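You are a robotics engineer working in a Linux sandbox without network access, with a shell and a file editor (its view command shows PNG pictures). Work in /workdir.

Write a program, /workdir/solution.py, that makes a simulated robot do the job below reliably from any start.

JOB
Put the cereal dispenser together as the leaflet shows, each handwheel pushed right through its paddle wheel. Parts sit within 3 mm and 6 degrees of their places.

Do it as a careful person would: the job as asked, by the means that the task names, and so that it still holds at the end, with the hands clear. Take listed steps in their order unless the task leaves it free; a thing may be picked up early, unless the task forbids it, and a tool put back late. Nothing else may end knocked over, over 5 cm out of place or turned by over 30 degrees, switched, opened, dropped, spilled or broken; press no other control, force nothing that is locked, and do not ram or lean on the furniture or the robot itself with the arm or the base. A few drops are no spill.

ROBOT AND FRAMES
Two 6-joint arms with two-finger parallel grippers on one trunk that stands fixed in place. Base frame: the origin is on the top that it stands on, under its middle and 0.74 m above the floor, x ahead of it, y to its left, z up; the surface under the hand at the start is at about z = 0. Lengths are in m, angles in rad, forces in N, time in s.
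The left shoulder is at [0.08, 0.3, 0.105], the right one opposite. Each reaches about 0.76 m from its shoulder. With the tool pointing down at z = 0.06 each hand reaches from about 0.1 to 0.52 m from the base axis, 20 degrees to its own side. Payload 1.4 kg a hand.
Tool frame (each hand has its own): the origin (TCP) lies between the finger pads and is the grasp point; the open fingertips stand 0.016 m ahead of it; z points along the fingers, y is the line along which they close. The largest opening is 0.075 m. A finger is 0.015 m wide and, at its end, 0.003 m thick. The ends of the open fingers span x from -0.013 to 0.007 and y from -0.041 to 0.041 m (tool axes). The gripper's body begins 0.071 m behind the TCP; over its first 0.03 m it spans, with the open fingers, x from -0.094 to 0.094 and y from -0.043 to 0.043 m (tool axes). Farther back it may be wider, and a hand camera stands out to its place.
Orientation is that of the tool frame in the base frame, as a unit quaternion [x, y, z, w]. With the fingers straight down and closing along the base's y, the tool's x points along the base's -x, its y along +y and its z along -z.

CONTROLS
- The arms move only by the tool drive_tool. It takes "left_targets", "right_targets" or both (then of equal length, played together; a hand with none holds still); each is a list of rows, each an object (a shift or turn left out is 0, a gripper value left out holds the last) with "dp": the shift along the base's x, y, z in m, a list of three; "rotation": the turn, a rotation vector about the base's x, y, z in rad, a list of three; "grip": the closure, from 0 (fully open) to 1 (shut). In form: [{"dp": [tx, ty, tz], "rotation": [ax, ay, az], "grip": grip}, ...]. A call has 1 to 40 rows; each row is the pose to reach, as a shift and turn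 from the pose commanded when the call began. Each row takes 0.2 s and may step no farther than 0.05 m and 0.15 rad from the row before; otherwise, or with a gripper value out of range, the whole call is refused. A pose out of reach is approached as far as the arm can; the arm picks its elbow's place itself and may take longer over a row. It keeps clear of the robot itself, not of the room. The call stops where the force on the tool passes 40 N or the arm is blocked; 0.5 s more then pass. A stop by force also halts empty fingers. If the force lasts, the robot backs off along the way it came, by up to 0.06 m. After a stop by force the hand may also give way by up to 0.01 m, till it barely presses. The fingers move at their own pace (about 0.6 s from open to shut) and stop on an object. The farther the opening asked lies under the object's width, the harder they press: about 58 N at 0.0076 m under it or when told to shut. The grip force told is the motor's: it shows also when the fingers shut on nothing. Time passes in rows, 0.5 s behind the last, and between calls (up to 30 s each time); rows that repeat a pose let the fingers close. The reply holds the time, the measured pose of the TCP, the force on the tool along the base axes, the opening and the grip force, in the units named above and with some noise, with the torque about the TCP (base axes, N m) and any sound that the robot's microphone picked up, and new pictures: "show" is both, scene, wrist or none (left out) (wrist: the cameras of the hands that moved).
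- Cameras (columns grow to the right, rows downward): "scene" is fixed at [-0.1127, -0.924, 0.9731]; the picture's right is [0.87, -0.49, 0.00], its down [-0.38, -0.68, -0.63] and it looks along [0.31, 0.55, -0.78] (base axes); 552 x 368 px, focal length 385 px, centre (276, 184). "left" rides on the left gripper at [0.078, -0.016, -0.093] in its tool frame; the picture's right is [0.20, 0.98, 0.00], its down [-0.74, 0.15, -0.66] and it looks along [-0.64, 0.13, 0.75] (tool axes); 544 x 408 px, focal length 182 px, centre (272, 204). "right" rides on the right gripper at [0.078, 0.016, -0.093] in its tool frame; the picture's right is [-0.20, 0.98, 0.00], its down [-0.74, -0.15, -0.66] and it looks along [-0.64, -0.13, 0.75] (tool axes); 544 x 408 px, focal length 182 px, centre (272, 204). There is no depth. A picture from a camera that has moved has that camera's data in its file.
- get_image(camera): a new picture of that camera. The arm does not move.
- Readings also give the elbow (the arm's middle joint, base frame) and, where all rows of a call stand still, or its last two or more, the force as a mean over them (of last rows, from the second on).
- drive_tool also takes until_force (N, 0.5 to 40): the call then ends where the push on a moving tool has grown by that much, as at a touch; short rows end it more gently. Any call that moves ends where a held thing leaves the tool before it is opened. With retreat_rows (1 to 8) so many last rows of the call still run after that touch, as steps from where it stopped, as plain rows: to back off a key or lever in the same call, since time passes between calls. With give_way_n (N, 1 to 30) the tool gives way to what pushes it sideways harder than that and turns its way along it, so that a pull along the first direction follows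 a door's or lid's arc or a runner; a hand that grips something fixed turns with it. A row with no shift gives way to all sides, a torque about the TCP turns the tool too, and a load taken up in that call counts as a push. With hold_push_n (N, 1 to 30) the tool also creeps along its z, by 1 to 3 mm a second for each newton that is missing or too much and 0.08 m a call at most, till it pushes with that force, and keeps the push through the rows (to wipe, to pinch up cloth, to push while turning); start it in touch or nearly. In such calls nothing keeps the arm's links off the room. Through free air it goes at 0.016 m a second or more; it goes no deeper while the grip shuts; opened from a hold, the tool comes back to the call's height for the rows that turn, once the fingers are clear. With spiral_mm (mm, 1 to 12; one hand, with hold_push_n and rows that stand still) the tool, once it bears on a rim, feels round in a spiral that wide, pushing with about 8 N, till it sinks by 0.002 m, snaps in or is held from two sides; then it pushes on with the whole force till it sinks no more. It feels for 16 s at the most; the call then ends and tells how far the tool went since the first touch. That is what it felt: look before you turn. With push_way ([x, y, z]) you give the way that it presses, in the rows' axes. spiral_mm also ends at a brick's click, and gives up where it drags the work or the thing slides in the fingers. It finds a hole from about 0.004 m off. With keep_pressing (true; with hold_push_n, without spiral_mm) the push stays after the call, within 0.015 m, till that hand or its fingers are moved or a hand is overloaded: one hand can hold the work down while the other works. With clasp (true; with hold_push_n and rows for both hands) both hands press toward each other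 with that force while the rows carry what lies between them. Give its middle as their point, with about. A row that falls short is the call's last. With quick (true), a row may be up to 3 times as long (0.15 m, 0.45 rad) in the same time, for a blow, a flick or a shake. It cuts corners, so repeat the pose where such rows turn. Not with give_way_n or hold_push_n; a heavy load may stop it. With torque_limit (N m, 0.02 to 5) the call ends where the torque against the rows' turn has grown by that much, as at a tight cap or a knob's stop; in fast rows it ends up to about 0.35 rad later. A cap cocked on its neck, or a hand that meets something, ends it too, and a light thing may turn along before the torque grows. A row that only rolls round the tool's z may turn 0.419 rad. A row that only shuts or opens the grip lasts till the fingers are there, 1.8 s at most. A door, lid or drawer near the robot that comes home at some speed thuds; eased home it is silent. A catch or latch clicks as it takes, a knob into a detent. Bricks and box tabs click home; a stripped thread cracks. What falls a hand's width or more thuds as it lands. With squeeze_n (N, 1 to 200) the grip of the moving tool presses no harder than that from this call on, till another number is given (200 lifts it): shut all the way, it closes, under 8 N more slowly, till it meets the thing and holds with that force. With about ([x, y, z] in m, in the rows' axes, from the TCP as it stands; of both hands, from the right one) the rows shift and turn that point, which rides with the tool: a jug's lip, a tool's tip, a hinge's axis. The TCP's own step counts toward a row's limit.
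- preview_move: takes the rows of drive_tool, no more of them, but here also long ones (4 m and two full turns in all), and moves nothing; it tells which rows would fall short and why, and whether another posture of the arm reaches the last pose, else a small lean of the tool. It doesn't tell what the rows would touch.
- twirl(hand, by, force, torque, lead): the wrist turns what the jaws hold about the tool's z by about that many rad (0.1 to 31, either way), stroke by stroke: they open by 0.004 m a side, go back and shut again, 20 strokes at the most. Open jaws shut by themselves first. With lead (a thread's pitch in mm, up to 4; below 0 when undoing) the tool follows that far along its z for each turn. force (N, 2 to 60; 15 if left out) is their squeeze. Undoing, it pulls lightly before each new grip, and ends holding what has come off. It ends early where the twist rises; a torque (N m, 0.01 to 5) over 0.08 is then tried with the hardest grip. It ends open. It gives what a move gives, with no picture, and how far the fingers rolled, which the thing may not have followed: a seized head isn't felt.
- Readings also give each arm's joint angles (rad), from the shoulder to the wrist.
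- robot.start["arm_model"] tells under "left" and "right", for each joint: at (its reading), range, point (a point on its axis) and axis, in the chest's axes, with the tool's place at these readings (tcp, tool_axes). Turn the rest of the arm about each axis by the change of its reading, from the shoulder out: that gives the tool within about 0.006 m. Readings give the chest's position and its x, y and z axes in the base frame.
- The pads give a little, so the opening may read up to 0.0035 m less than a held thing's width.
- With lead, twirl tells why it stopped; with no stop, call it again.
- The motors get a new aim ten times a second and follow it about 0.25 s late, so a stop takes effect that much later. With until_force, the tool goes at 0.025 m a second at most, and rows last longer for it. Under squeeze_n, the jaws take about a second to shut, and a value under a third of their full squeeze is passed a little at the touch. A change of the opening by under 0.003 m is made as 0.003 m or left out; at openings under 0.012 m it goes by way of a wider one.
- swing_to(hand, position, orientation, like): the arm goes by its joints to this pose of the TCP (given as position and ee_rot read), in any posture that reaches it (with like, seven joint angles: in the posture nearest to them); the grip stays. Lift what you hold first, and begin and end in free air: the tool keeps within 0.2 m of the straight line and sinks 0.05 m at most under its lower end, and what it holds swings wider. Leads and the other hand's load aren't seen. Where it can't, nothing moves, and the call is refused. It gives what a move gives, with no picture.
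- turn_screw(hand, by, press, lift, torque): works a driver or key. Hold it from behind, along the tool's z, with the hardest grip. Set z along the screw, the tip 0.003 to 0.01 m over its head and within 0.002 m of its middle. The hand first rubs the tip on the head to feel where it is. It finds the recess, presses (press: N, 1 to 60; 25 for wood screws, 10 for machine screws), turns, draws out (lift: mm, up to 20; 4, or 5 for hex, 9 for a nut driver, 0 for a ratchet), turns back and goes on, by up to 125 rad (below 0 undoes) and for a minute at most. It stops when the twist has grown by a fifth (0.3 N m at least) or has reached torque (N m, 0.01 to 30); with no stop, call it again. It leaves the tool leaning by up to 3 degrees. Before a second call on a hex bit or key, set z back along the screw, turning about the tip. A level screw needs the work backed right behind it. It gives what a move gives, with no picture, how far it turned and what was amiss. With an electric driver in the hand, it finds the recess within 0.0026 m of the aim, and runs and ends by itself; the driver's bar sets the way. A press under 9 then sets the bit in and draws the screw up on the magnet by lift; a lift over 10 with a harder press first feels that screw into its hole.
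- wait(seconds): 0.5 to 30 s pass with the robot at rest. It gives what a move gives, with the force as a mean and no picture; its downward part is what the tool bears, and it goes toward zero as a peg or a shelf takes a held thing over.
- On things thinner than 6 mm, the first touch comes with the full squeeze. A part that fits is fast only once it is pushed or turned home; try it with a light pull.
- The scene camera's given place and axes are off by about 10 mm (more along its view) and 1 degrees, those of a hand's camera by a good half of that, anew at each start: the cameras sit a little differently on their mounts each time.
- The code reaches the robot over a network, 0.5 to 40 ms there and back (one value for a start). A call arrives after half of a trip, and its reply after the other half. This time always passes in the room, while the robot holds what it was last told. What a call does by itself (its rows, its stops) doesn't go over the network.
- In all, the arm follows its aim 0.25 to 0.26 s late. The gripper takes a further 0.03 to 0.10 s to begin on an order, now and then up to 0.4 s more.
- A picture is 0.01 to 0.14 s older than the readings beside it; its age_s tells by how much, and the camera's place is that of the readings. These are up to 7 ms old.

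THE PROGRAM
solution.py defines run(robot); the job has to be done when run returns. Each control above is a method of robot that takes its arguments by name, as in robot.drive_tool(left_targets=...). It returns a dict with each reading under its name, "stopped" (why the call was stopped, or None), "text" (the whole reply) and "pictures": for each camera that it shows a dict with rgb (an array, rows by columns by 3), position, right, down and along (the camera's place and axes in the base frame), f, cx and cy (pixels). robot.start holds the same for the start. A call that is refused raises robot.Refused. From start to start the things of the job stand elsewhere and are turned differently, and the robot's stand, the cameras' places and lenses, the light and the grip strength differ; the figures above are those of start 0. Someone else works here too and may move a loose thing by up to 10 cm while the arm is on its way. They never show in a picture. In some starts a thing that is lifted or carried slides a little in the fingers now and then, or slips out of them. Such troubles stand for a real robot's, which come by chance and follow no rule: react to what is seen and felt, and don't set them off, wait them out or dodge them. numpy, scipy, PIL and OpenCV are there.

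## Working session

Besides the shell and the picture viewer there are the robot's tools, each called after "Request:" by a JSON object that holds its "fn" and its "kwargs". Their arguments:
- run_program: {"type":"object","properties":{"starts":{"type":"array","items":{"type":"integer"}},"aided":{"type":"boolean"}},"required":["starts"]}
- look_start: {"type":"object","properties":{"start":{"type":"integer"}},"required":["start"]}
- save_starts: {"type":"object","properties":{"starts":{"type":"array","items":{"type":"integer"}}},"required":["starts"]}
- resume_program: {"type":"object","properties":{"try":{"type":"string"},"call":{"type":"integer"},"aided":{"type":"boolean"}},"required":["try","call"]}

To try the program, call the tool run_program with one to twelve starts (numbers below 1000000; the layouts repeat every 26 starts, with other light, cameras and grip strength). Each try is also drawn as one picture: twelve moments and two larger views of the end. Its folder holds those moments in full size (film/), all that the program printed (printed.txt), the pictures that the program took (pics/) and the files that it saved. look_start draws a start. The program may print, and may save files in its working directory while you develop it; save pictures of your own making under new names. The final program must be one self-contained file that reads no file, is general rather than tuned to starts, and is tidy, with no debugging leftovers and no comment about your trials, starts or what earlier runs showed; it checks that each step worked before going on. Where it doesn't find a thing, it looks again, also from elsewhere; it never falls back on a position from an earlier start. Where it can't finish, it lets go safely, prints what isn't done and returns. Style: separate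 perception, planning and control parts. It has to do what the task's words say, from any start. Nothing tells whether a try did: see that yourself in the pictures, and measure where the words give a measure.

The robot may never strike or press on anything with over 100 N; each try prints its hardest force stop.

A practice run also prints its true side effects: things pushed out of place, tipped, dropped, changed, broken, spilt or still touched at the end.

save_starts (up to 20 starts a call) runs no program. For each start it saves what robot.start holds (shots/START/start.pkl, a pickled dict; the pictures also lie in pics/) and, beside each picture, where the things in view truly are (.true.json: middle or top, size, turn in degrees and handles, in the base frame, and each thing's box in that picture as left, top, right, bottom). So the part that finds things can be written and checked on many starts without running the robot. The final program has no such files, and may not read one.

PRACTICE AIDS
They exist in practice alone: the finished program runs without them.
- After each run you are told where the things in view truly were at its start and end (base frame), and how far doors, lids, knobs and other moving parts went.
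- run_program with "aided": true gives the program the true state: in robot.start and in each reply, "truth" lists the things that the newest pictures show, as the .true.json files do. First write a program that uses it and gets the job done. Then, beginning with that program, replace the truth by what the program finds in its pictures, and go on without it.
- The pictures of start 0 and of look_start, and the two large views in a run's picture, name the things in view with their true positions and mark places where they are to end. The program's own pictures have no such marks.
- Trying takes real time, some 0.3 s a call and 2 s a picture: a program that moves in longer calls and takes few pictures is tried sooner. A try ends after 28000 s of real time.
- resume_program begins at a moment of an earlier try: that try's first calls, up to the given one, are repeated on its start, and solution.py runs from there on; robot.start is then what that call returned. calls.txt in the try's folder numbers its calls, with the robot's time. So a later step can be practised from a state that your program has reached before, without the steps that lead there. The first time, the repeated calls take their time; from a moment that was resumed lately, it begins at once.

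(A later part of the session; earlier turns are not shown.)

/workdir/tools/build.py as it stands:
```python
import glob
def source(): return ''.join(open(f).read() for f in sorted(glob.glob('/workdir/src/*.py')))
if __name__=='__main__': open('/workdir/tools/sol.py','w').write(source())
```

```bash
cd /workdir; tools/rs 070_start344 294 1; cat tools/dev.py | head -120
```

```text
"""Dev harness: exec'd by solution.py. Logs calls, pictures and checkpoints."""
import os
os.environ['OMP_NUM_THREADS']='1'; os.environ['OPENBLAS_NUM_THREADS']='1'
import sys,pickle,time,json,io,types,copy
sys.path.insert(0,'/workdir/tools')
exec(open('/workdir/tools/dbg.py').read())
import sol
class Rec:
    def __init__(s,robot,n=0): s.r=robot; s.n=n; s.start=robot.start; s.Refused=robot.Refused; s.truth={}; s.T=None; s.t=0; s.last=None
    def __getattr__(s,k):
        if k.startswith('__'): raise AttributeError(k)
        f=getattr(s.r,k)
        def g(**kw):
            r=f(**kw); s.n+=1; s.t=r.get('t',s.t); s.last=r
            if r.get('truth') and r.get('pictures'): s.T=r['truth']
            if k=='drive_tool':
                with open('moves.pkl','ab') as o: pickle.dump((s.n,kw,{a:b for a,b in r.items() if a not in('pictures','truth')}),o)
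                if r['stopped'] or 'short' in r['text'] or 'sound' in r['text'].lower(): log('  TEXT',r['stopped'],' | '.join([l for l in r['text'].split('\n') if not l.startswith(('left_','right_','chest','t:','truth','left joints','right joints'))][:3]))
            return r
        return g
REC=None
World.caution=1.0; Part.sightings=Part.credit=Part.holes_seen=Part.times_moved=0; Part.fallen=Part.belied=Part.suspect=False; Part.home=property(lambda s:s.__dict__.get('home',s.local),lambda s,v:s.__dict__.__setitem__('home',v)); Part.grasp=None; Grasp.margins=1.0
def log(*a):
    with open('log.txt','a') as o: print('%3d %5.0f'%(REC.n,REC.t),*a,file=o)
class P(pickle.Pickler):
    def persistent_id(s,o):
        if isinstance(o,Rec): return 'robot'
        if isinstance(o,Kind): return 'kind:'+KN[id(o)]
KN={}
KINDS={}
def kinds():
    if not KINDS:
        KINDS.update({'stand':stand_kind(),'tray':tray_kind(),'bridge':bridge_kind(),'chute':chute_kind(),'paddle wheel':paddle_kind(),'hopper':hopper_kind()})
        for c in('orange','green'): KINDS[c+' handwheel']=handwheel_kind(c); KINDS[c+' lid']=lid_kind(c)
    return KINDS
class U(pickle.Unpickler):
    def persistent_load(s,p): return REC if p=='robot' else kinds()[p[5:]]
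def dumps(o,world):
    KN.update({id(p.kind):p.name for p in world.parts}); b=io.BytesIO(); P(b).dump(o); return b.getvalue()
def loads(b):
    o=U(io.BytesIO(b)).load()
    if isinstance(o,tuple): o[0].__dict__.setdefault('bare_spots',[])
    if isinstance(o,Job):
        o.world.setbacks=[x if isinstance(x,tuple) else (x,1.8) for x in o.world.__dict__.get('setbacks',[])]
        if hasattr(o,'arms'):
            o.hands={}
            for n,a in o.__dict__.pop('arms').items():
                h=o.hands[n]=Hand.__new__(Hand); h.__dict__.update(world=o.world,eyes=o.eyes,name=n,arm=a,tool=a.tool,gripped=None); a.__dict__.setdefault('vigour',np.ones(6))
        o.__dict__.setdefault('shaken',[]); o.__dict__.setdefault('impasses',0)
        if o.planner:
            o.world.__dict__.setdefault('bare_spots',[])
            for a,b in zip(o.planner.seats,leaflet_seats(o.world)): a.__dict__.update({k:v for k,v in b.__dict__.items() if k not in("part","support") and not(k=='sound' and hasattr(a,k))})
    return o
def checkpoint(job,tag=''):
    for h in job.hands.values(): h.arm.reply={k:v for k,v in h.arm.reply.items() if k!='pictures'}
    v=job.eyes.views; job.eyes.views={}
    open('cp_%d.pkl'%REC.n,'wb').write(dumps(job,job.world)); log('CHECKPOINT',tag); job.eyes.views=v
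def short(p): return ''.join(w[:2] for w in p.name.split())
def true_of(p,W):
    T=getattr(REC,'T',None)
    if not T: return None
    REC.truth.update({t['name']:t for t in T if 'stand' in t['name']}); st=REC.truth.get('dispenser stand'); c=[t for t in T if TN.get(t['name'])==p.name]
    if not c or not st: return None
    S=frame((*st['centre'][:2],0),rot_z(st['yaw']*DEG)); m=carry(inverse(W.named('stand')[0].pose()),p.middle())
    t=min(c,key=lambda t:norm(carry(inverse(S),np.array(t['centre']))-m))
    return carry(inverse(S),np.array(t['centre'])),t,st,m
def truth(p,W):
    r=true_of(p,W)
    if r is None: return ''
    x,t,st,m=r
    return 'T %s yaw %d tilt %d z %s bel %s st %s'%((x/MM).round(1),t['yaw']-st['yaw'],t['tilt'],t['foot_top_z'],((m-x)/MM).round(0),st['centre'][:2])
def wrap(cls,name,after=None,before=None):
    f=getattr(cls,name)
    def g(self,*a,**k):
        if before: before(self,*a,**k)
        r=f(self,*a,**k)
        if after: after(self,r,*a,**k)
        return r
    setattr(cls,name,g)
class Enough(Exception): pass
sol.print=lambda *a,**k: None if str(a[0]).startswith('Trying') else print(*a,**k)
def hook(steps):
    study=Eyes.study
    def study2(self,camera,picture,watched=()):
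        T=getattr(REC,'T',None) if REC.n else REC.start.get('truth')
        with open('look_%d_%s.pkl'%(REC.n,camera),'wb') as o: o.write(dumps((self.world,camera,{**picture,'rgb':cv2.imencode('.png',picture['rgb'])[1]},list(watched),T),self.world))
        t=time.time(); tried={}; fol=Sight.follow; known=set(self.world.known())
        def fol2(s,part,w):
            f=fol(s,part,w); tried[part]=f; return f
        Sight.follow=fol2
        try: s=study(self,camera,picture,watched)
        finally: Sight.follow=fol
        out=''
        for p in self.world.parts:
            f=s.fits.get(p) or tried.get(p)
            if f is not None and (p in watched or f is not tried.get(p) or (p not in s.fits and p.misses)):
                out+=' %s%s %.2f/%d'%('!' if p not in s.fits else '+' if f is not tried.get(p) else '',short(p),f.support,f.size)
            if self.robot is not None and self.world.rests and (p in known)!=p.known: log('FOUND' if p.known else 'LOST',p.name,camera,(p.middle()/MM).round(),truth(p,self.world))
        log(' look',camera,out)
        return s
    Eyes.study=study2
    def gl(self,r,targets,*a,**k):
        e=offset(targets[-1],self.tool.pose()); R=targets[-1][:3,:3]
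        log('  glide err',(R@e[:3]/MM).round(1),(R@e[3:]/DEG).round(1),'F',self.reply[self.hand+'_contact_force'])
    wrap(Arm,'glide',gl); wrap(Arm,'haul',gl)
    wrap(Arm,'grip',lambda self,r,o:log('  grip %.0f -> %.1f'%(o/MM,self.tool.opening/MM)))
    wrap(Seat,'misfit',lambda self,r,gap:log('   misfit@%.0f %.1f %.1f'%(gap/MM,r[0]/MM,r[1]/MM),(offset(self.pose_at(gap),self.part.pose())/spread(1,1)).round(1)))
    def fd(self,r,part,seat,aside,gap,dip=0):
        T=REC.T; R=seat.place().supports[-1].pose()[:3,:3].T; tc=[t for t in T if 'chute' in t['name']]; th=[t for t in T if TN.get(t['name'])==part.name]; x=''
        if tc and th:
            th=th[0]; tc=min(tc,key=lambda t:norm(np.array(t['centre'])-th['centre'])); v=R@(np.array(th['centre'])-tc['centre'])/MM
            x='true %.1f cht %d hwt %d z %d x %.1f'%(-v[1]-10.3+18*np.sin(tc['tilt']*DEG),tc['tilt'],th['tilt'],th['centre'][2]*1000,v[0])
        log(' FEED to %.0f aside %s -> %.1f tilt %.1f'%(gap/MM,(R@aside/MM).round().astype(int),r[0]/MM,r[1]/DEG),x)
    wrap(Hand,'feed',fd)
    wrap(Arm,'sweep',lambda self,r,p:log('  circle',len(p),'F',self.reply[self.hand+'_contact_force']))
    wrap(Job,'verify',None,lambda self,seat,shown:log('  verify',short(seat.part),shown,'%.2f'%seat.fault()))
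    def done(self,r,m):
        p=m.part; log('  DONE',p.name,(offset(m.seat.local,p.local)/spread(1,1)).round(1) if m.seat and p.parent else '',truth(p,self.world))
    def mv(self,m):
        REC.move=m; log('MOVE',m.part.name,m.take.hand,'%.1f'%m.cost,'seat' if m.seat else m.put.place.pose[:2,3],joints_for(m.take.hand,m.take.tool)/DEG//1,joints_for(m.put.hand,m.put.tool)/DEG//1,'plan %.0fs'%(time.process_time()-REC.t0))
```

Request:
{"fn": "resume_program", "kwargs": {"try": "070_start344", "call": 294, "aided": true}}

```text
start 344: the program ran to its end; ended at 705 s after 19 calls; force stops 0; side effects: none; picture: runs/079_start344/film.png
truly, at the start (base frame, m): dispenser stand middle [0.269, -0.302, 0.065], turned -99.0 degrees; crumb tray middle [0.278, -0.786, 0.01], turned -23.0 degrees; dispenser bridge middle [0.252, 0.188, 0.006], turned -10.0 degrees; dispenser chute middle [0.155, -0.1, 0.033], turned -77.0 degrees; paddle wheel middle [0.147, -0.007, 0.019], turned -87.0 degrees; orange handwheel middle [0.217, 0.062, 0.017], turned -90.0 degrees; cereal hopper middle [0.321, -0.075, 0.065], turned -87.0 degrees; orange hopper lid middle [0.349, 0.054, 0.016], turned -95.0 degrees; dispenser chute middle [0.147, -0.534, 0.033], turned -90.0 degrees; paddle wheel middle [0.117, -0.611, 0.019], turned -75.0 degrees; green handwheel middle [0.217, -0.662, 0.017], turned -90.0 degrees; cereal hopper middle [0.426, -0.489, 0.065], turned -85.0 degrees; green hopper lid middle [0.352, -0.635, 0.016], turned -80.0 degrees; dispenser leaflet middle [0.602, -0.021, 0.133], turned -89.0 degrees; card deck middle [0.585, 0.62, 0.01], turned -83.0 degrees
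truly, at the end (base frame, m): dispenser stand middle [0.309, -0.242, 0.065], turned -98.0 degrees; crumb tray middle [0.308, -0.242, 0.026], turned 82.0 degrees; dispenser bridge middle [0.309, -0.242, 0.116], turned 82.0 degrees; dispenser chute middle [0.317, -0.183, 0.139], turned -98.0 degrees; paddle wheel middle [0.317, -0.183, 0.157], turned -98.0 degrees; orange handwheel middle [0.213, -0.04, 0.017], turned -68.0 degrees; cereal hopper middle [0.115, 0.112, 0.065], turned -23.0 degrees; orange hopper lid middle [0.349, 0.054, 0.016], turned -95.0 degrees; dispenser chute middle [0.301, -0.301, 0.139], turned -98.0 degrees; paddle wheel middle [0.302, -0.301, 0.157], turned 82.0 degrees; green handwheel middle [0.217, -0.662, 0.017], turned -90.0 degrees; cereal hopper middle [0.426, -0.489, 0.065], turned -85.0 degrees; green hopper lid middle [0.352, -0.635, 0.016], turned -80.0 degrees; dispenser leaflet middle [0.602, -0.021, 0.133], turned -89.0 degrees
```

```bash
cd /workdir; tail -30 runs/079*/log.txt; cat runs/079*/printed.txt | tail; grep -n "MOVE\|CHECKP" runs/070_start344/log.txt | sed -n 1,60p | cut -c1-150
```

```text
294     0 CHECKPOINT 
294     0 MOVE orange handwheel left 7.7 [ 0.22 -0.04] [ 58.  20. 105.  67.  97.  59.] [63. 25. 95. 58. 90. 85.] plan 5s
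297   670  look left  orha 0.65/50
299   675  look left  orha 0.69/70
300   681   glide err [-0.7 -0.3  0.3] [-0. -0.  0.] F [0.7, -0.7, -0.5]
301   683   grip 0 -> 32.4
302   687   glide err [0.3 0.2 0. ] [ 0.1 -0.  -0.2] F [-1.1, 0.6, -1.0]
303   687  look left  orha 0.55/54
305   688  look scene 
306   688  look left  orha 0.60/59
308   694  look left  orha 0.61/59
309   699   glide err [0.1 0.5 2.1] [-0.2 -0.1 -0. ] F [0.0, -0.2, -1.3]
311   701   grip 47 -> 47.3
312   705   glide err [-0.7 -1.6 -0.2] [-0.1  0.1 -0.1] F [1.8, -2.1, -0.1]
313   705  look left  orha 0.64/76
313   705   DONE orange handwheel  T [-186.7 -123.2   17. ] yaw 30 tilt 90 z [-0.005, 0.04] bel [-1.  2.  0.] st [0.309, -0.242]
313   705 CHECKPOINT 
11: 17    37 CHECKPOINT 
12: 17    37 MOVE hopper right 4.9 [0.12 0.12] [ 35.   3. 101.  58. 101.  32.] [76. 22. 78. 59. 92.  8.] plan 10s
27: 35    81 CHECKPOINT 
28: 35    81 MOVE stand right 0.1 [ 0.33 -0.24] [-32.  -8. 118.  60.  86. -23.] [-15.  -4. 114.  58.  88.  -7.] plan 0s
42: 65   127 CHECKPOINT 
43: 65   127 MOVE tray right 3.1 seat [-57.  44.  65.  51.  98. -34.] [ 15.  -8. 129.  54.  80. -67.] plan 7s
54: 75   154 CHECKPOINT 
56: 77   159 MOVE tray right 3.5 seat [-66.  36.  80.  38.  71. -36.] [ -1. -12. 134.  53.  59. -83.] plan 2s
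105:127   304 CHECKPOINT 
106:127   304 MOVE bridge left 12.6 [0.32 0.2 ] [ 24.  13. 117.  58.  87.  14.] [  9.  17. 111.  57.  82.  49.] plan 1s
120:144   351 CHECKPOINT 
121:144   351 MOVE bridge right 6.5 seat [62. 49. 60. 39. 95. 19.] [  2.  -6. 109.  71.  60. -80.] plan 1s
158:175   428 CHECKPOINT 
159:175   428 MOVE chute right 0.5 seat [ 67. -15. 131.  51. 105.  51.] [ 26.  -4.  97.  68. 100.  31.] plan 0s
192:202   474 CHECKPOINT 
193:202   474 MOVE chute right 0.4 seat [-72.  -6. 123.  55.  71. -72.] [  1. -14. 106.  67.  92.   7.] plan 0s
224:228   523 CHECKPOINT 
225:228   523 MOVE paddle wheel right 2.3 [ 0.18 -0.04] [ 65.  14. 107.  58.  90.  61.] [ 65.  15. 106.  58.  90.  -2.] plan 2s
238:243   559 CHECKPOINT 
239:243   559 MOVE paddle wheel right 1.4 seat [ 64. -13. 137.  25.  88.  -3.] [ 30. -11. 102.  63. 107.  33.] plan 1s
270:267   602 CHECKPOINT 
271:267   602 MOVE paddle wheel right 1.7 seat [-69.  13. 107.  61. 119.  96.] [  2. -23. 111.  61.  94.   8.] plan 0s
304:294   656 CHECKPOINT 
305:294   656 MOVE orange handwheel left 5.7 seat [ 63.  16. 109.  63. 105.  63.] [57. 35. 54. 60. 79. 55.] plan 0s
486:407  1052 CHECKPOINT 
487:407  1052 MOVE orange handwheel left 3.4 seat [61. 14. 93. 28. 72. 64.] [ 49.  19. 113. -25.  52.  76.] plan 0s
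596:466  1176 CHECKPOINT 
597:466  1176 MOVE orange handwheel left 3.2 seat [ 56.  10. 126. -30.  58.  79.] [53. 24. 79. 34. 67. 59.] plan 0s
786:578  1577 CHECKPOINT 
787:578  1577 MOVE orange handwheel left 1.6 [ 0.22 -0.04] [60. 14. 94. 28. 72. 64.] [67. 25. 94. 60. 98. 90.] plan 2s
796:588  1599 CHECKPOINT 
799:591  1612 MOVE orange handwheel left 0.6 seat [ 80.  29.  91.  60.  99. -77.] [  60.   11.  126.  -32.   63. -100.] plan 1s
834:623  1692 CHECKPOINT 
835:623  1692 MOVE green handwheel right 1.7 seat [-77.  23.  99.  51.  61. -78.] [  4. -32. 119.  64.  96.  11.] plan 0s
872:656  1770 CHECKPOINT 
873:656  1770 MOVE hopper right 1.4 seat [ 78.  -4. 120.  13.  98.   7.] [ 29. -23.  94.  65. 117.  26.] plan 0s
916:689  1840 CHECKPOINT 
917:689  1840 MOVE hopper right 1.4 seat [-42.  11. 102.  26.  56. -35.] [-13. -31.  99.  62.  86.  -3.] plan 0s
1021:755  2000 CHECKPOINT 
1022:755  2000 MOVE orange lid right 2.8 seat [ 57.  18. 117.  -1. 113.  21.] [ 25. -19.  85.  64.  92.   1.] plan 1s
1057:784  2059 CHECKPOINT 
1058:784  2059 MOVE green lid right 2.6 seat [-43.  14. 122.  -5. 106.  14.] [ -6. -27.  88.  68.  79. -10.] plan 0s
1096:814  2111 CHECKPOINT 
```

```bash
cd /workdir; tools/rs 070_start344 294 3
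```

```text
(no output)
```

Request:
{"fn": "resume_program", "kwargs": {"try": "070_start344", "call": 294, "aided": true}}

```text
start 344: the program ran to its end; ended at 878 s after 91 calls; force stops 0; side effects: none; picture: runs/080_start344/film.png
truly, at the start (base frame, m): dispenser stand middle [0.269, -0.302, 0.065], turned -99.0 degrees; crumb tray middle [0.278, -0.786, 0.01], turned -23.0 degrees; dispenser bridge middle [0.252, 0.188, 0.006], turned -10.0 degrees; dispenser chute middle [0.155, -0.1, 0.033], turned -77.0 degrees; paddle wheel middle [0.147, -0.007, 0.019], turned -87.0 degrees; orange handwheel middle [0.217, 0.062, 0.017], turned -90.0 degrees; cereal hopper middle [0.321, -0.075, 0.065], turned -87.0 degrees; orange hopper lid middle [0.349, 0.054, 0.016], turned -95.0 degrees; dispenser chute middle [0.147, -0.534, 0.033], turned -90.0 degrees; paddle wheel middle [0.117, -0.611, 0.019], turned -75.0 degrees; green handwheel middle [0.217, -0.662, 0.017], turned -90.0 degrees; cereal hopper middle [0.426, -0.489, 0.065], turned -85.0 degrees; green hopper lid middle [0.352, -0.635, 0.016], turned -80.0 degrees; dispenser leaflet middle [0.602, -0.021, 0.133], turned -89.0 degrees; card deck middle [0.585, 0.62, 0.01], turned -83.0 degrees
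truly, at the end (base frame, m): dispenser stand middle [0.309, -0.242, 0.065], turned -98.0 degrees; crumb tray middle [0.308, -0.242, 0.026], turned 82.0 degrees; dispenser bridge middle [0.31, -0.242, 0.116], turned 82.0 degrees; dispenser chute middle [0.319, -0.182, 0.139], turned -98.0 degrees; paddle wheel middle [0.318, -0.182, 0.157], turned -97.0 degrees; orange handwheel middle [0.308, -0.181, 0.157], turned 89.0 degrees; cereal hopper middle [0.115, 0.112, 0.065], turned -23.0 degrees; orange hopper lid middle [0.349, 0.054, 0.016], turned -95.0 degrees; dispenser chute middle [0.303, -0.302, 0.139], turned -98.0 degrees; paddle wheel middle [0.303, -0.302, 0.157], turned 82.0 degrees; green handwheel middle [0.292, -0.301, 0.157], turned -98.0 degrees; cereal hopper middle [0.426, -0.489, 0.065], turned -85.0 degrees; green hopper lid middle [0.352, -0.635, 0.016], turned -80.0 degrees
```

```bash
cd /workdir; grep "MOVE\|FEED\|circle\|DONE\|TROUBLE\|verify" runs/080*/log.txt | cut -c1-200;  tools/rs 073_start362 310 2
```

```text
294     0 MOVE orange handwheel left 7.7 [ 0.22 -0.04] [ 58.  20. 105.  67.  97.  59.] [63. 25. 95. 58. 90. 85.] plan 3s
313   704   DONE orange handwheel  T [-184.7 -122.9   17. ] yaw 30 tilt 90 z [-0.005, 0.04] bel [-1.  2.  0.] st [0.309, -0.242]
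313   704 MOVE orange handwheel left 0.6 seat [ 80.  29.  92.  60.  99. -77.] [  61.   11.  127.  -33.   64. -100.] plan 0s
334   755  FEED to 54 aside [0 0 1] -> 54.7 tilt 0.1 true 54.5 cht 0 hwt 90 z 158 x -1.9
336   758  FEED to 48 aside [0 0 1] -> 47.6 tilt 0.2 true 47.7 cht 1 hwt 90 z 157 x -1.8
339   770  FEED to 0 aside [0 0 1] -> 0.9 tilt 0.0 true -0.1 cht 0 hwt 90 z 158 x -0.7
348   791   verify orha True 0.12
348   791   DONE orange handwheel [-0.3  0.1 -0.2  0.1 -2.2 -0.6] T [-60.3  -9.5 157. ] yaw 187 tilt 91 z [0.135, 0.179] bel [-1. -0.  0.] st [0.309, -0.242]
348   791 MOVE green handwheel right 1.8 seat [-78.  22.  99.  50.  60. -76.] [  5. -33. 119.  63.  96.  10.] plan 0s
371   853   circle 11 F [-0.1, 0.1, -2.6]
372   853  FEED to 54 aside [0 0 1] -> 53.4 tilt 0.7 true 53.4 cht 0 hwt 90 z 157 x -1.1
374   856  FEED to 46 aside [0 0 1] -> 47.5 tilt 0.9 true 47.3 cht 0 hwt 90 z 157 x -0.8
376   863  FEED to 0 aside [0 0 1] -> 0.1 tilt 0.6 true -0.2 cht 0 hwt 90 z 156 x 0.3
385   878   verify grha True 0.21
385   878   DONE green handwheel [-0.2 -0.6 -0.1  0.1  1.9 -0. ] T [ 60.8  -8.6 157. ] yaw 0 tilt 91 z [0.138, 0.175] bel [ 0. -2.  0.] st [0.309, -0.242]
```

Request:
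{"fn": "resume_program", "kwargs": {"try": "073_start362", "call": 310, "aided": true}}

```text
start 362: the program ran to its end; ended at 767 s after 70 calls; force stops 0; side effects: none; picture: runs/081_start362/film.png
truly, at the start (base frame, m): dispenser stand middle [0.28, -0.201, 0.065], turned -84.0 degrees; crumb tray middle [0.181, -0.677, 0.01], turned -19.0 degrees; dispenser bridge middle [0.313, 0.282, 0.006], turned -5.0 degrees; dispenser chute middle [0.149, -0.043, 0.033], turned -86.0 degrees; paddle wheel middle [0.204, 0.096, 0.019], turned -75.0 degrees; orange handwheel middle [0.217, 0.162, 0.017], turned -90.0 degrees; cereal hopper middle [0.323, 0.011, 0.065], turned -92.0 degrees; orange hopper lid middle [0.37, 0.163, 0.016], turned -96.0 degrees; dispenser chute middle [0.146, -0.433, 0.033], turned -113.0 degrees; paddle wheel middle [0.23, -0.407, 0.019], turned -91.0 degrees; green handwheel middle [0.217, -0.562, 0.017], turned -90.0 degrees; cereal hopper middle [0.345, -0.415, 0.065], turned -83.0 degrees; green hopper lid middle [0.403, -0.547, 0.016], turned -94.0 degrees; dispenser leaflet middle [0.581, 0.11, 0.133], turned -87.0 degrees
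truly, at the end (base frame, m): dispenser stand middle [0.303, -0.201, 0.065], turned -84.0 degrees; crumb tray middle [0.303, -0.202, 0.026], turned 96.0 degrees; dispenser bridge middle [0.304, -0.201, 0.116], turned 96.0 degrees; dispenser chute middle [0.299, -0.142, 0.139], turned -84.0 degrees; paddle wheel middle [0.299, -0.142, 0.157], turned -84.0 degrees; orange handwheel middle [0.288, -0.143, 0.157], turned 101.0 degrees; cereal hopper middle [0.323, 0.011, 0.065], turned -92.0 degrees; orange hopper lid middle [0.37, 0.163, 0.016], turned -96.0 degrees; dispenser chute middle [0.311, -0.261, 0.139], turned -84.0 degrees; paddle wheel middle [0.312, -0.262, 0.157], turned -84.0 degrees; green handwheel middle [0.301, -0.263, 0.157], turned 101.0 degrees; cereal hopper middle [0.244, -0.62, 0.06], turned 69.0 degrees; green hopper lid middle [0.403, -0.547, 0.016], turned -94.0 degrees
```

```bash
cd /workdir; grep "MOVE\|FEED\|circle\|DONE\|TROUBLE\|verify" runs/081*/log.txt | cut -c1-200;  tools/rs 073_start369 295 2
```

```text
310     0 MOVE orange handwheel left 1.6 seat [  65.   -7.  135.   64.   96. -114.] [ 63.   2. 136. -34.  70. -96.] plan 0s
331   665  FEED to 54 aside [0 0 1] -> 57.3 tilt 0.2 true 57.0 cht 0 hwt 90 z 157 x -1.4
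333   668  FEED to 50 aside [0 0 1] -> 50.1 tilt 0.2 true 50.2 cht 1 hwt 90 z 158 x -1.6
335   676  FEED to 0 aside [0 0 1] -> 0.2 tilt 0.4 true 0.1 cht 1 hwt 90 z 157 x -0.1
344   693   verify orha True 0.17
344   693   DONE orange handwheel [-0.1  0.3 -0.4  0.2 -3.2 -0.3] T [-59.3  -8.9 157. ] yaw 185 tilt 91 z [0.135, 0.179] bel [-1. -0. -0.] st [0.303, -0.201]
344   693 MOVE green handwheel right 1.5 seat [-78.  -5. 131.  42.  61. -69.] [ 11. -32. 119.  61.  92.   4.] plan 0s
367   741  FEED to 54 aside [0 0 1] -> 56.6 tilt 0.6 true 57.2 cht 0 hwt 89 z 157 x 0.6
369   744  FEED to 50 aside [0 0 1] -> 50.9 tilt 0.7 true 50.1 cht 0 hwt 90 z 157 x 0.4
371   752  FEED to 0 aside [0 0 1] -> 0.4 tilt 0.6 true -0.1 cht 0 hwt 90 z 156 x 0.9
380   767   verify grha True 0.32
380   767   DONE green handwheel [ 0.4 -0.9 -0.1  0.1  3.6  0.3] T [ 61.5  -8.5 157. ] yaw 185 tilt 91 z [0.135, 0.179] bel [-0. -2.  0.] st [0.303, -0.201]
```

Request:
{"fn": "resume_program", "kwargs": {"try": "073_start369", "call": 295, "aided": true}}

```text
start 369: the program ran to its end; ended at 930 s after 119 calls; force stops 0; side effects: none; picture: runs/082_start369/film.png
truly, at the start (base frame, m): dispenser stand middle [0.236, -0.309, 0.065], turned -87.0 degrees; crumb tray middle [0.203, -0.764, 0.01], turned 6.0 degrees; dispenser bridge middle [0.209, 0.175, 0.006], turned 1.0 degrees; dispenser chute middle [0.119, -0.108, 0.033], turned -125.0 degrees; paddle wheel middle [0.244, -0.086, 0.019], turned -96.0 degrees; orange handwheel middle [0.217, 0.062, 0.017], turned -90.0 degrees; cereal hopper middle [0.371, -0.084, 0.065], turned -76.0 degrees; orange hopper lid middle [0.377, 0.045, 0.016], turned -96.0 degrees; dispenser chute middle [0.101, -0.439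, 0.033], turned -98.0 degrees; paddle wheel middle [0.183, -0.498, 0.019], turned -114.0 degrees; green handwheel middle [0.217, -0.662, 0.017], turned -90.0 degrees; cereal hopper middle [0.458, -0.467, 0.065], turned -66.0 degrees; green hopper lid middle [0.344, -0.624, 0.016], turned -104.0 degrees; dispenser leaflet middle [0.591, 0.028, 0.133], turned -85.0 degrees; card deck middle [0.585, 0.62, 0.01], turned -83.0 degrees
truly, at the end (base frame, m): dispenser stand middle [0.295, -0.324, 0.065], turned -83.0 degrees; crumb tray middle [0.294, -0.325, 0.026], turned 97.0 degrees; dispenser bridge middle [0.296, -0.325, 0.116], turned -83.0 degrees; dispenser chute middle [0.289, -0.266, 0.139], turned 97.0 degrees; paddle wheel middle [0.29, -0.266, 0.157], turned -83.0 degrees; orange handwheel middle [0.279, -0.267, 0.157], turned 102.0 degrees; cereal hopper middle [0.371, -0.084, 0.065], turned -76.0 degrees; orange hopper lid middle [0.377, 0.045, 0.016], turned -96.0 degrees; dispenser chute middle [0.304, -0.384, 0.139], turned 97.0 degrees; paddle wheel middle [0.305, -0.384, 0.157], turned -83.0 degrees; green handwheel middle [0.293, -0.386, 0.157], turned -83.0 degrees; cereal hopper middle [0.458, -0.467, 0.065], turned -66.0 degrees; green hopper lid middle [0.344, -0.624, 0.016], turned -104.0 degrees
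```

```bash
cd /workdir; grep "MOVE\|FEED\|circle\|DONE\|TROUBLE\|verify" runs/082*/log.txt | cut -c1-200
```

```text
295     0 MOVE orange handwheel left 2.2 seat [  66.   16.  108.   72.   86. -113.] [ 68.  25. 105. -26.  65. -95.] plan 0s
315   689  FEED to 54 aside [0 0 1] -> 56.6 tilt 0.2 true 56.4 cht 0 hwt 90 z 157 x 1.1
317   699   circle 11 F [-0.7, 2.3, -2.0]
318   706   circle 16 F [0.0, -0.4, -1.0]
319   706  FEED to 50 aside [0 0 1] -> 50.7 tilt 0.0 true 50.1 cht 0 hwt 90 z 157 x -1.2
322   720  FEED to 0 aside [0 0 1] -> 0.5 tilt 0.1 true 1.0 cht 0 hwt 90 z 156 x 0.7
331   744   verify orha True 0.03
331   744   DONE orange handwheel [ 0.1 -0.   0.  -0.  -2.4  0.2] T [-57.5  -9.1 157. ] yaw 229 tilt 91 z [0.138, 0.175] bel [-2. -0.  1.] st [0.295, -0.324]
331   744 MOVE green handwheel right 1.6 seat [-79.  23.  98.  50.  60. -77.] [-19. -33. 121.  59.  89. -30.] plan 0s
356   803   circle 11 F [-0.4, 1.1, -2.0]
357   807   circle 16 F [0.6, 3.0, -0.4]
358   807  FEED to 54 aside [0 0 1] -> 59.9 tilt 1.5 true 60.7 cht 1 hwt 86 z 155 x 0.7
364   821   circle 11 F [-0.4, 1.4, 0.7]
365   826   circle 16 F [-0.4, 1.8, 0.8]
366   826  FEED to 54 aside [2 0 1] -> 60.1 tilt 2.7 true 62.1 cht 2 hwt 87 z 154 x 1.6
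375   846   circle 11 F [-1.1, 0.0, -1.5]
376   850   circle 16 F [-1.2, 2.6, -1.0]
377   850  FEED to 54 aside [-2  0  1] -> 61.0 tilt 2.2 true 60.7 cht 2 hwt 86 z 155 x -2.2
385   867   circle 11 F [-0.8, -0.1, 0.0]
386   871   circle 16 F [-0.6, 1.2, -1.6]
387   871  FEED to 54 aside [0 0 3] -> 58.1 tilt 0.1 true 62.4 cht 7 hwt 88 z 159 x -1.2
389   877   circle 11 F [-1.5, 2.2, 0.1]
390   882   circle 16 F [-0.5, 1.0, -1.1]
391   882  FEED to 51 aside [0 0 3] -> 56.9 tilt 0.0 true 62.3 cht 10 hwt 87 z 157 x -1.1
399   901   circle 11 F [0.1, 0.4, -0.2]
400   901  FEED to 54 aside [4 0 2] -> 55.6 tilt 0.5 true 54.5 cht 0 hwt 89 z 158 x 1.5
402   907   circle 11 F [-0.3, 1.2, -1.0]
403   907  FEED to 49 aside [4 0 2] -> 50.7 tilt 0.6 true 48.5 cht 0 hwt 89 z 157 x 2.2
405   915  FEED to 0 aside [4 0 2] -> -1.3 tilt 1.3 true -0.1 cht 0 hwt 89 z 157 x -0.2
414   930   verify grha True 0.20
414   930   DONE green handwheel [ 0.4  0.4 -0.  -0.  -1.4  0.4] T [ 61.3  -9.5 157. ] yaw 0 tilt 91 z [0.135, 0.179] bel [-2. -2.  1.] st [0.295, -0.324]
```

```bash
cd /workdir; python3 tools/build.py; cp tools/devsol.py solution.py; cat solution.py; cat tools/sm; python3 -c "print([(n,n%26) for n in range(371,386)])"
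```

```text
exec(open('/workdir/tools/dev.py').read())
def run(robot): dev_run(robot)
#!/bin/bash
# sm run : one summary per start
for d in /workdir/runs/$1*; do echo "== $(basename $d) $(tail -1 $d/log.txt | cut -c1-10)"; python3 - $d <<'P'
import sys,re
out=[];end=[]
for l in open(sys.argv[1]+'/log.txt'):
    w=l.split()
    if len(w)<3: continue
    if w[2]=='MOVE':
        m=re.match(r'.*MOVE (.*) (left|right) \S+ (seat)?',l); out.append(''.join(x[0] for x in m[1].split()) if ' ' in m[1] else m[1][:2]); out[-1]+=('' if m[3] else '>')+m[2][0].upper()
    elif w[2] in('TROUBLE','STOPPING'): out.append('\n  !%s %s\n '%(w[0],l.split(w[2])[1].split(' T [')[0].strip()[:100]))
    elif w[2]=='FINISHED': out.append('FIN')
    elif w[2]=='END':
        v=[float(x) for x in l.split('[')[1].split(']')[0].split()]; e=sum(x*x for x in v)**.5; end.append('%s%.1f'%(w[3],e)+('/'+w[-1] if float(w[-1])>.7 else ''))
txt=' '.join(out).split('\n'); res=[]; last=None; n=0
for t in txt:
    key=re.sub(r'!\d+ ','',t).strip()
    if t.strip().startswith('!'):
        if key==last: n+=1; res[-1]=first+' x%d'%(n+1); continue
        last=key; n=0; first=t; res.append(t)
    elif len(t.split())>1 or not res: res.append(t); last=None
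print(' '+'\n'.join(res)); print('  END',' '.join(end))
P
grep -v "^Trying" $d/printed.txt | tail -3 | cut -c1-200; done
[(371, 7), (372, 8), (373, 9), (374, 10), (375, 11), (376, 12), (377, 13), (378, 14), (379, 15), (380, 16), (381, 17), (382, 18), (383, 19), (384, 20), (385, 21)]
```

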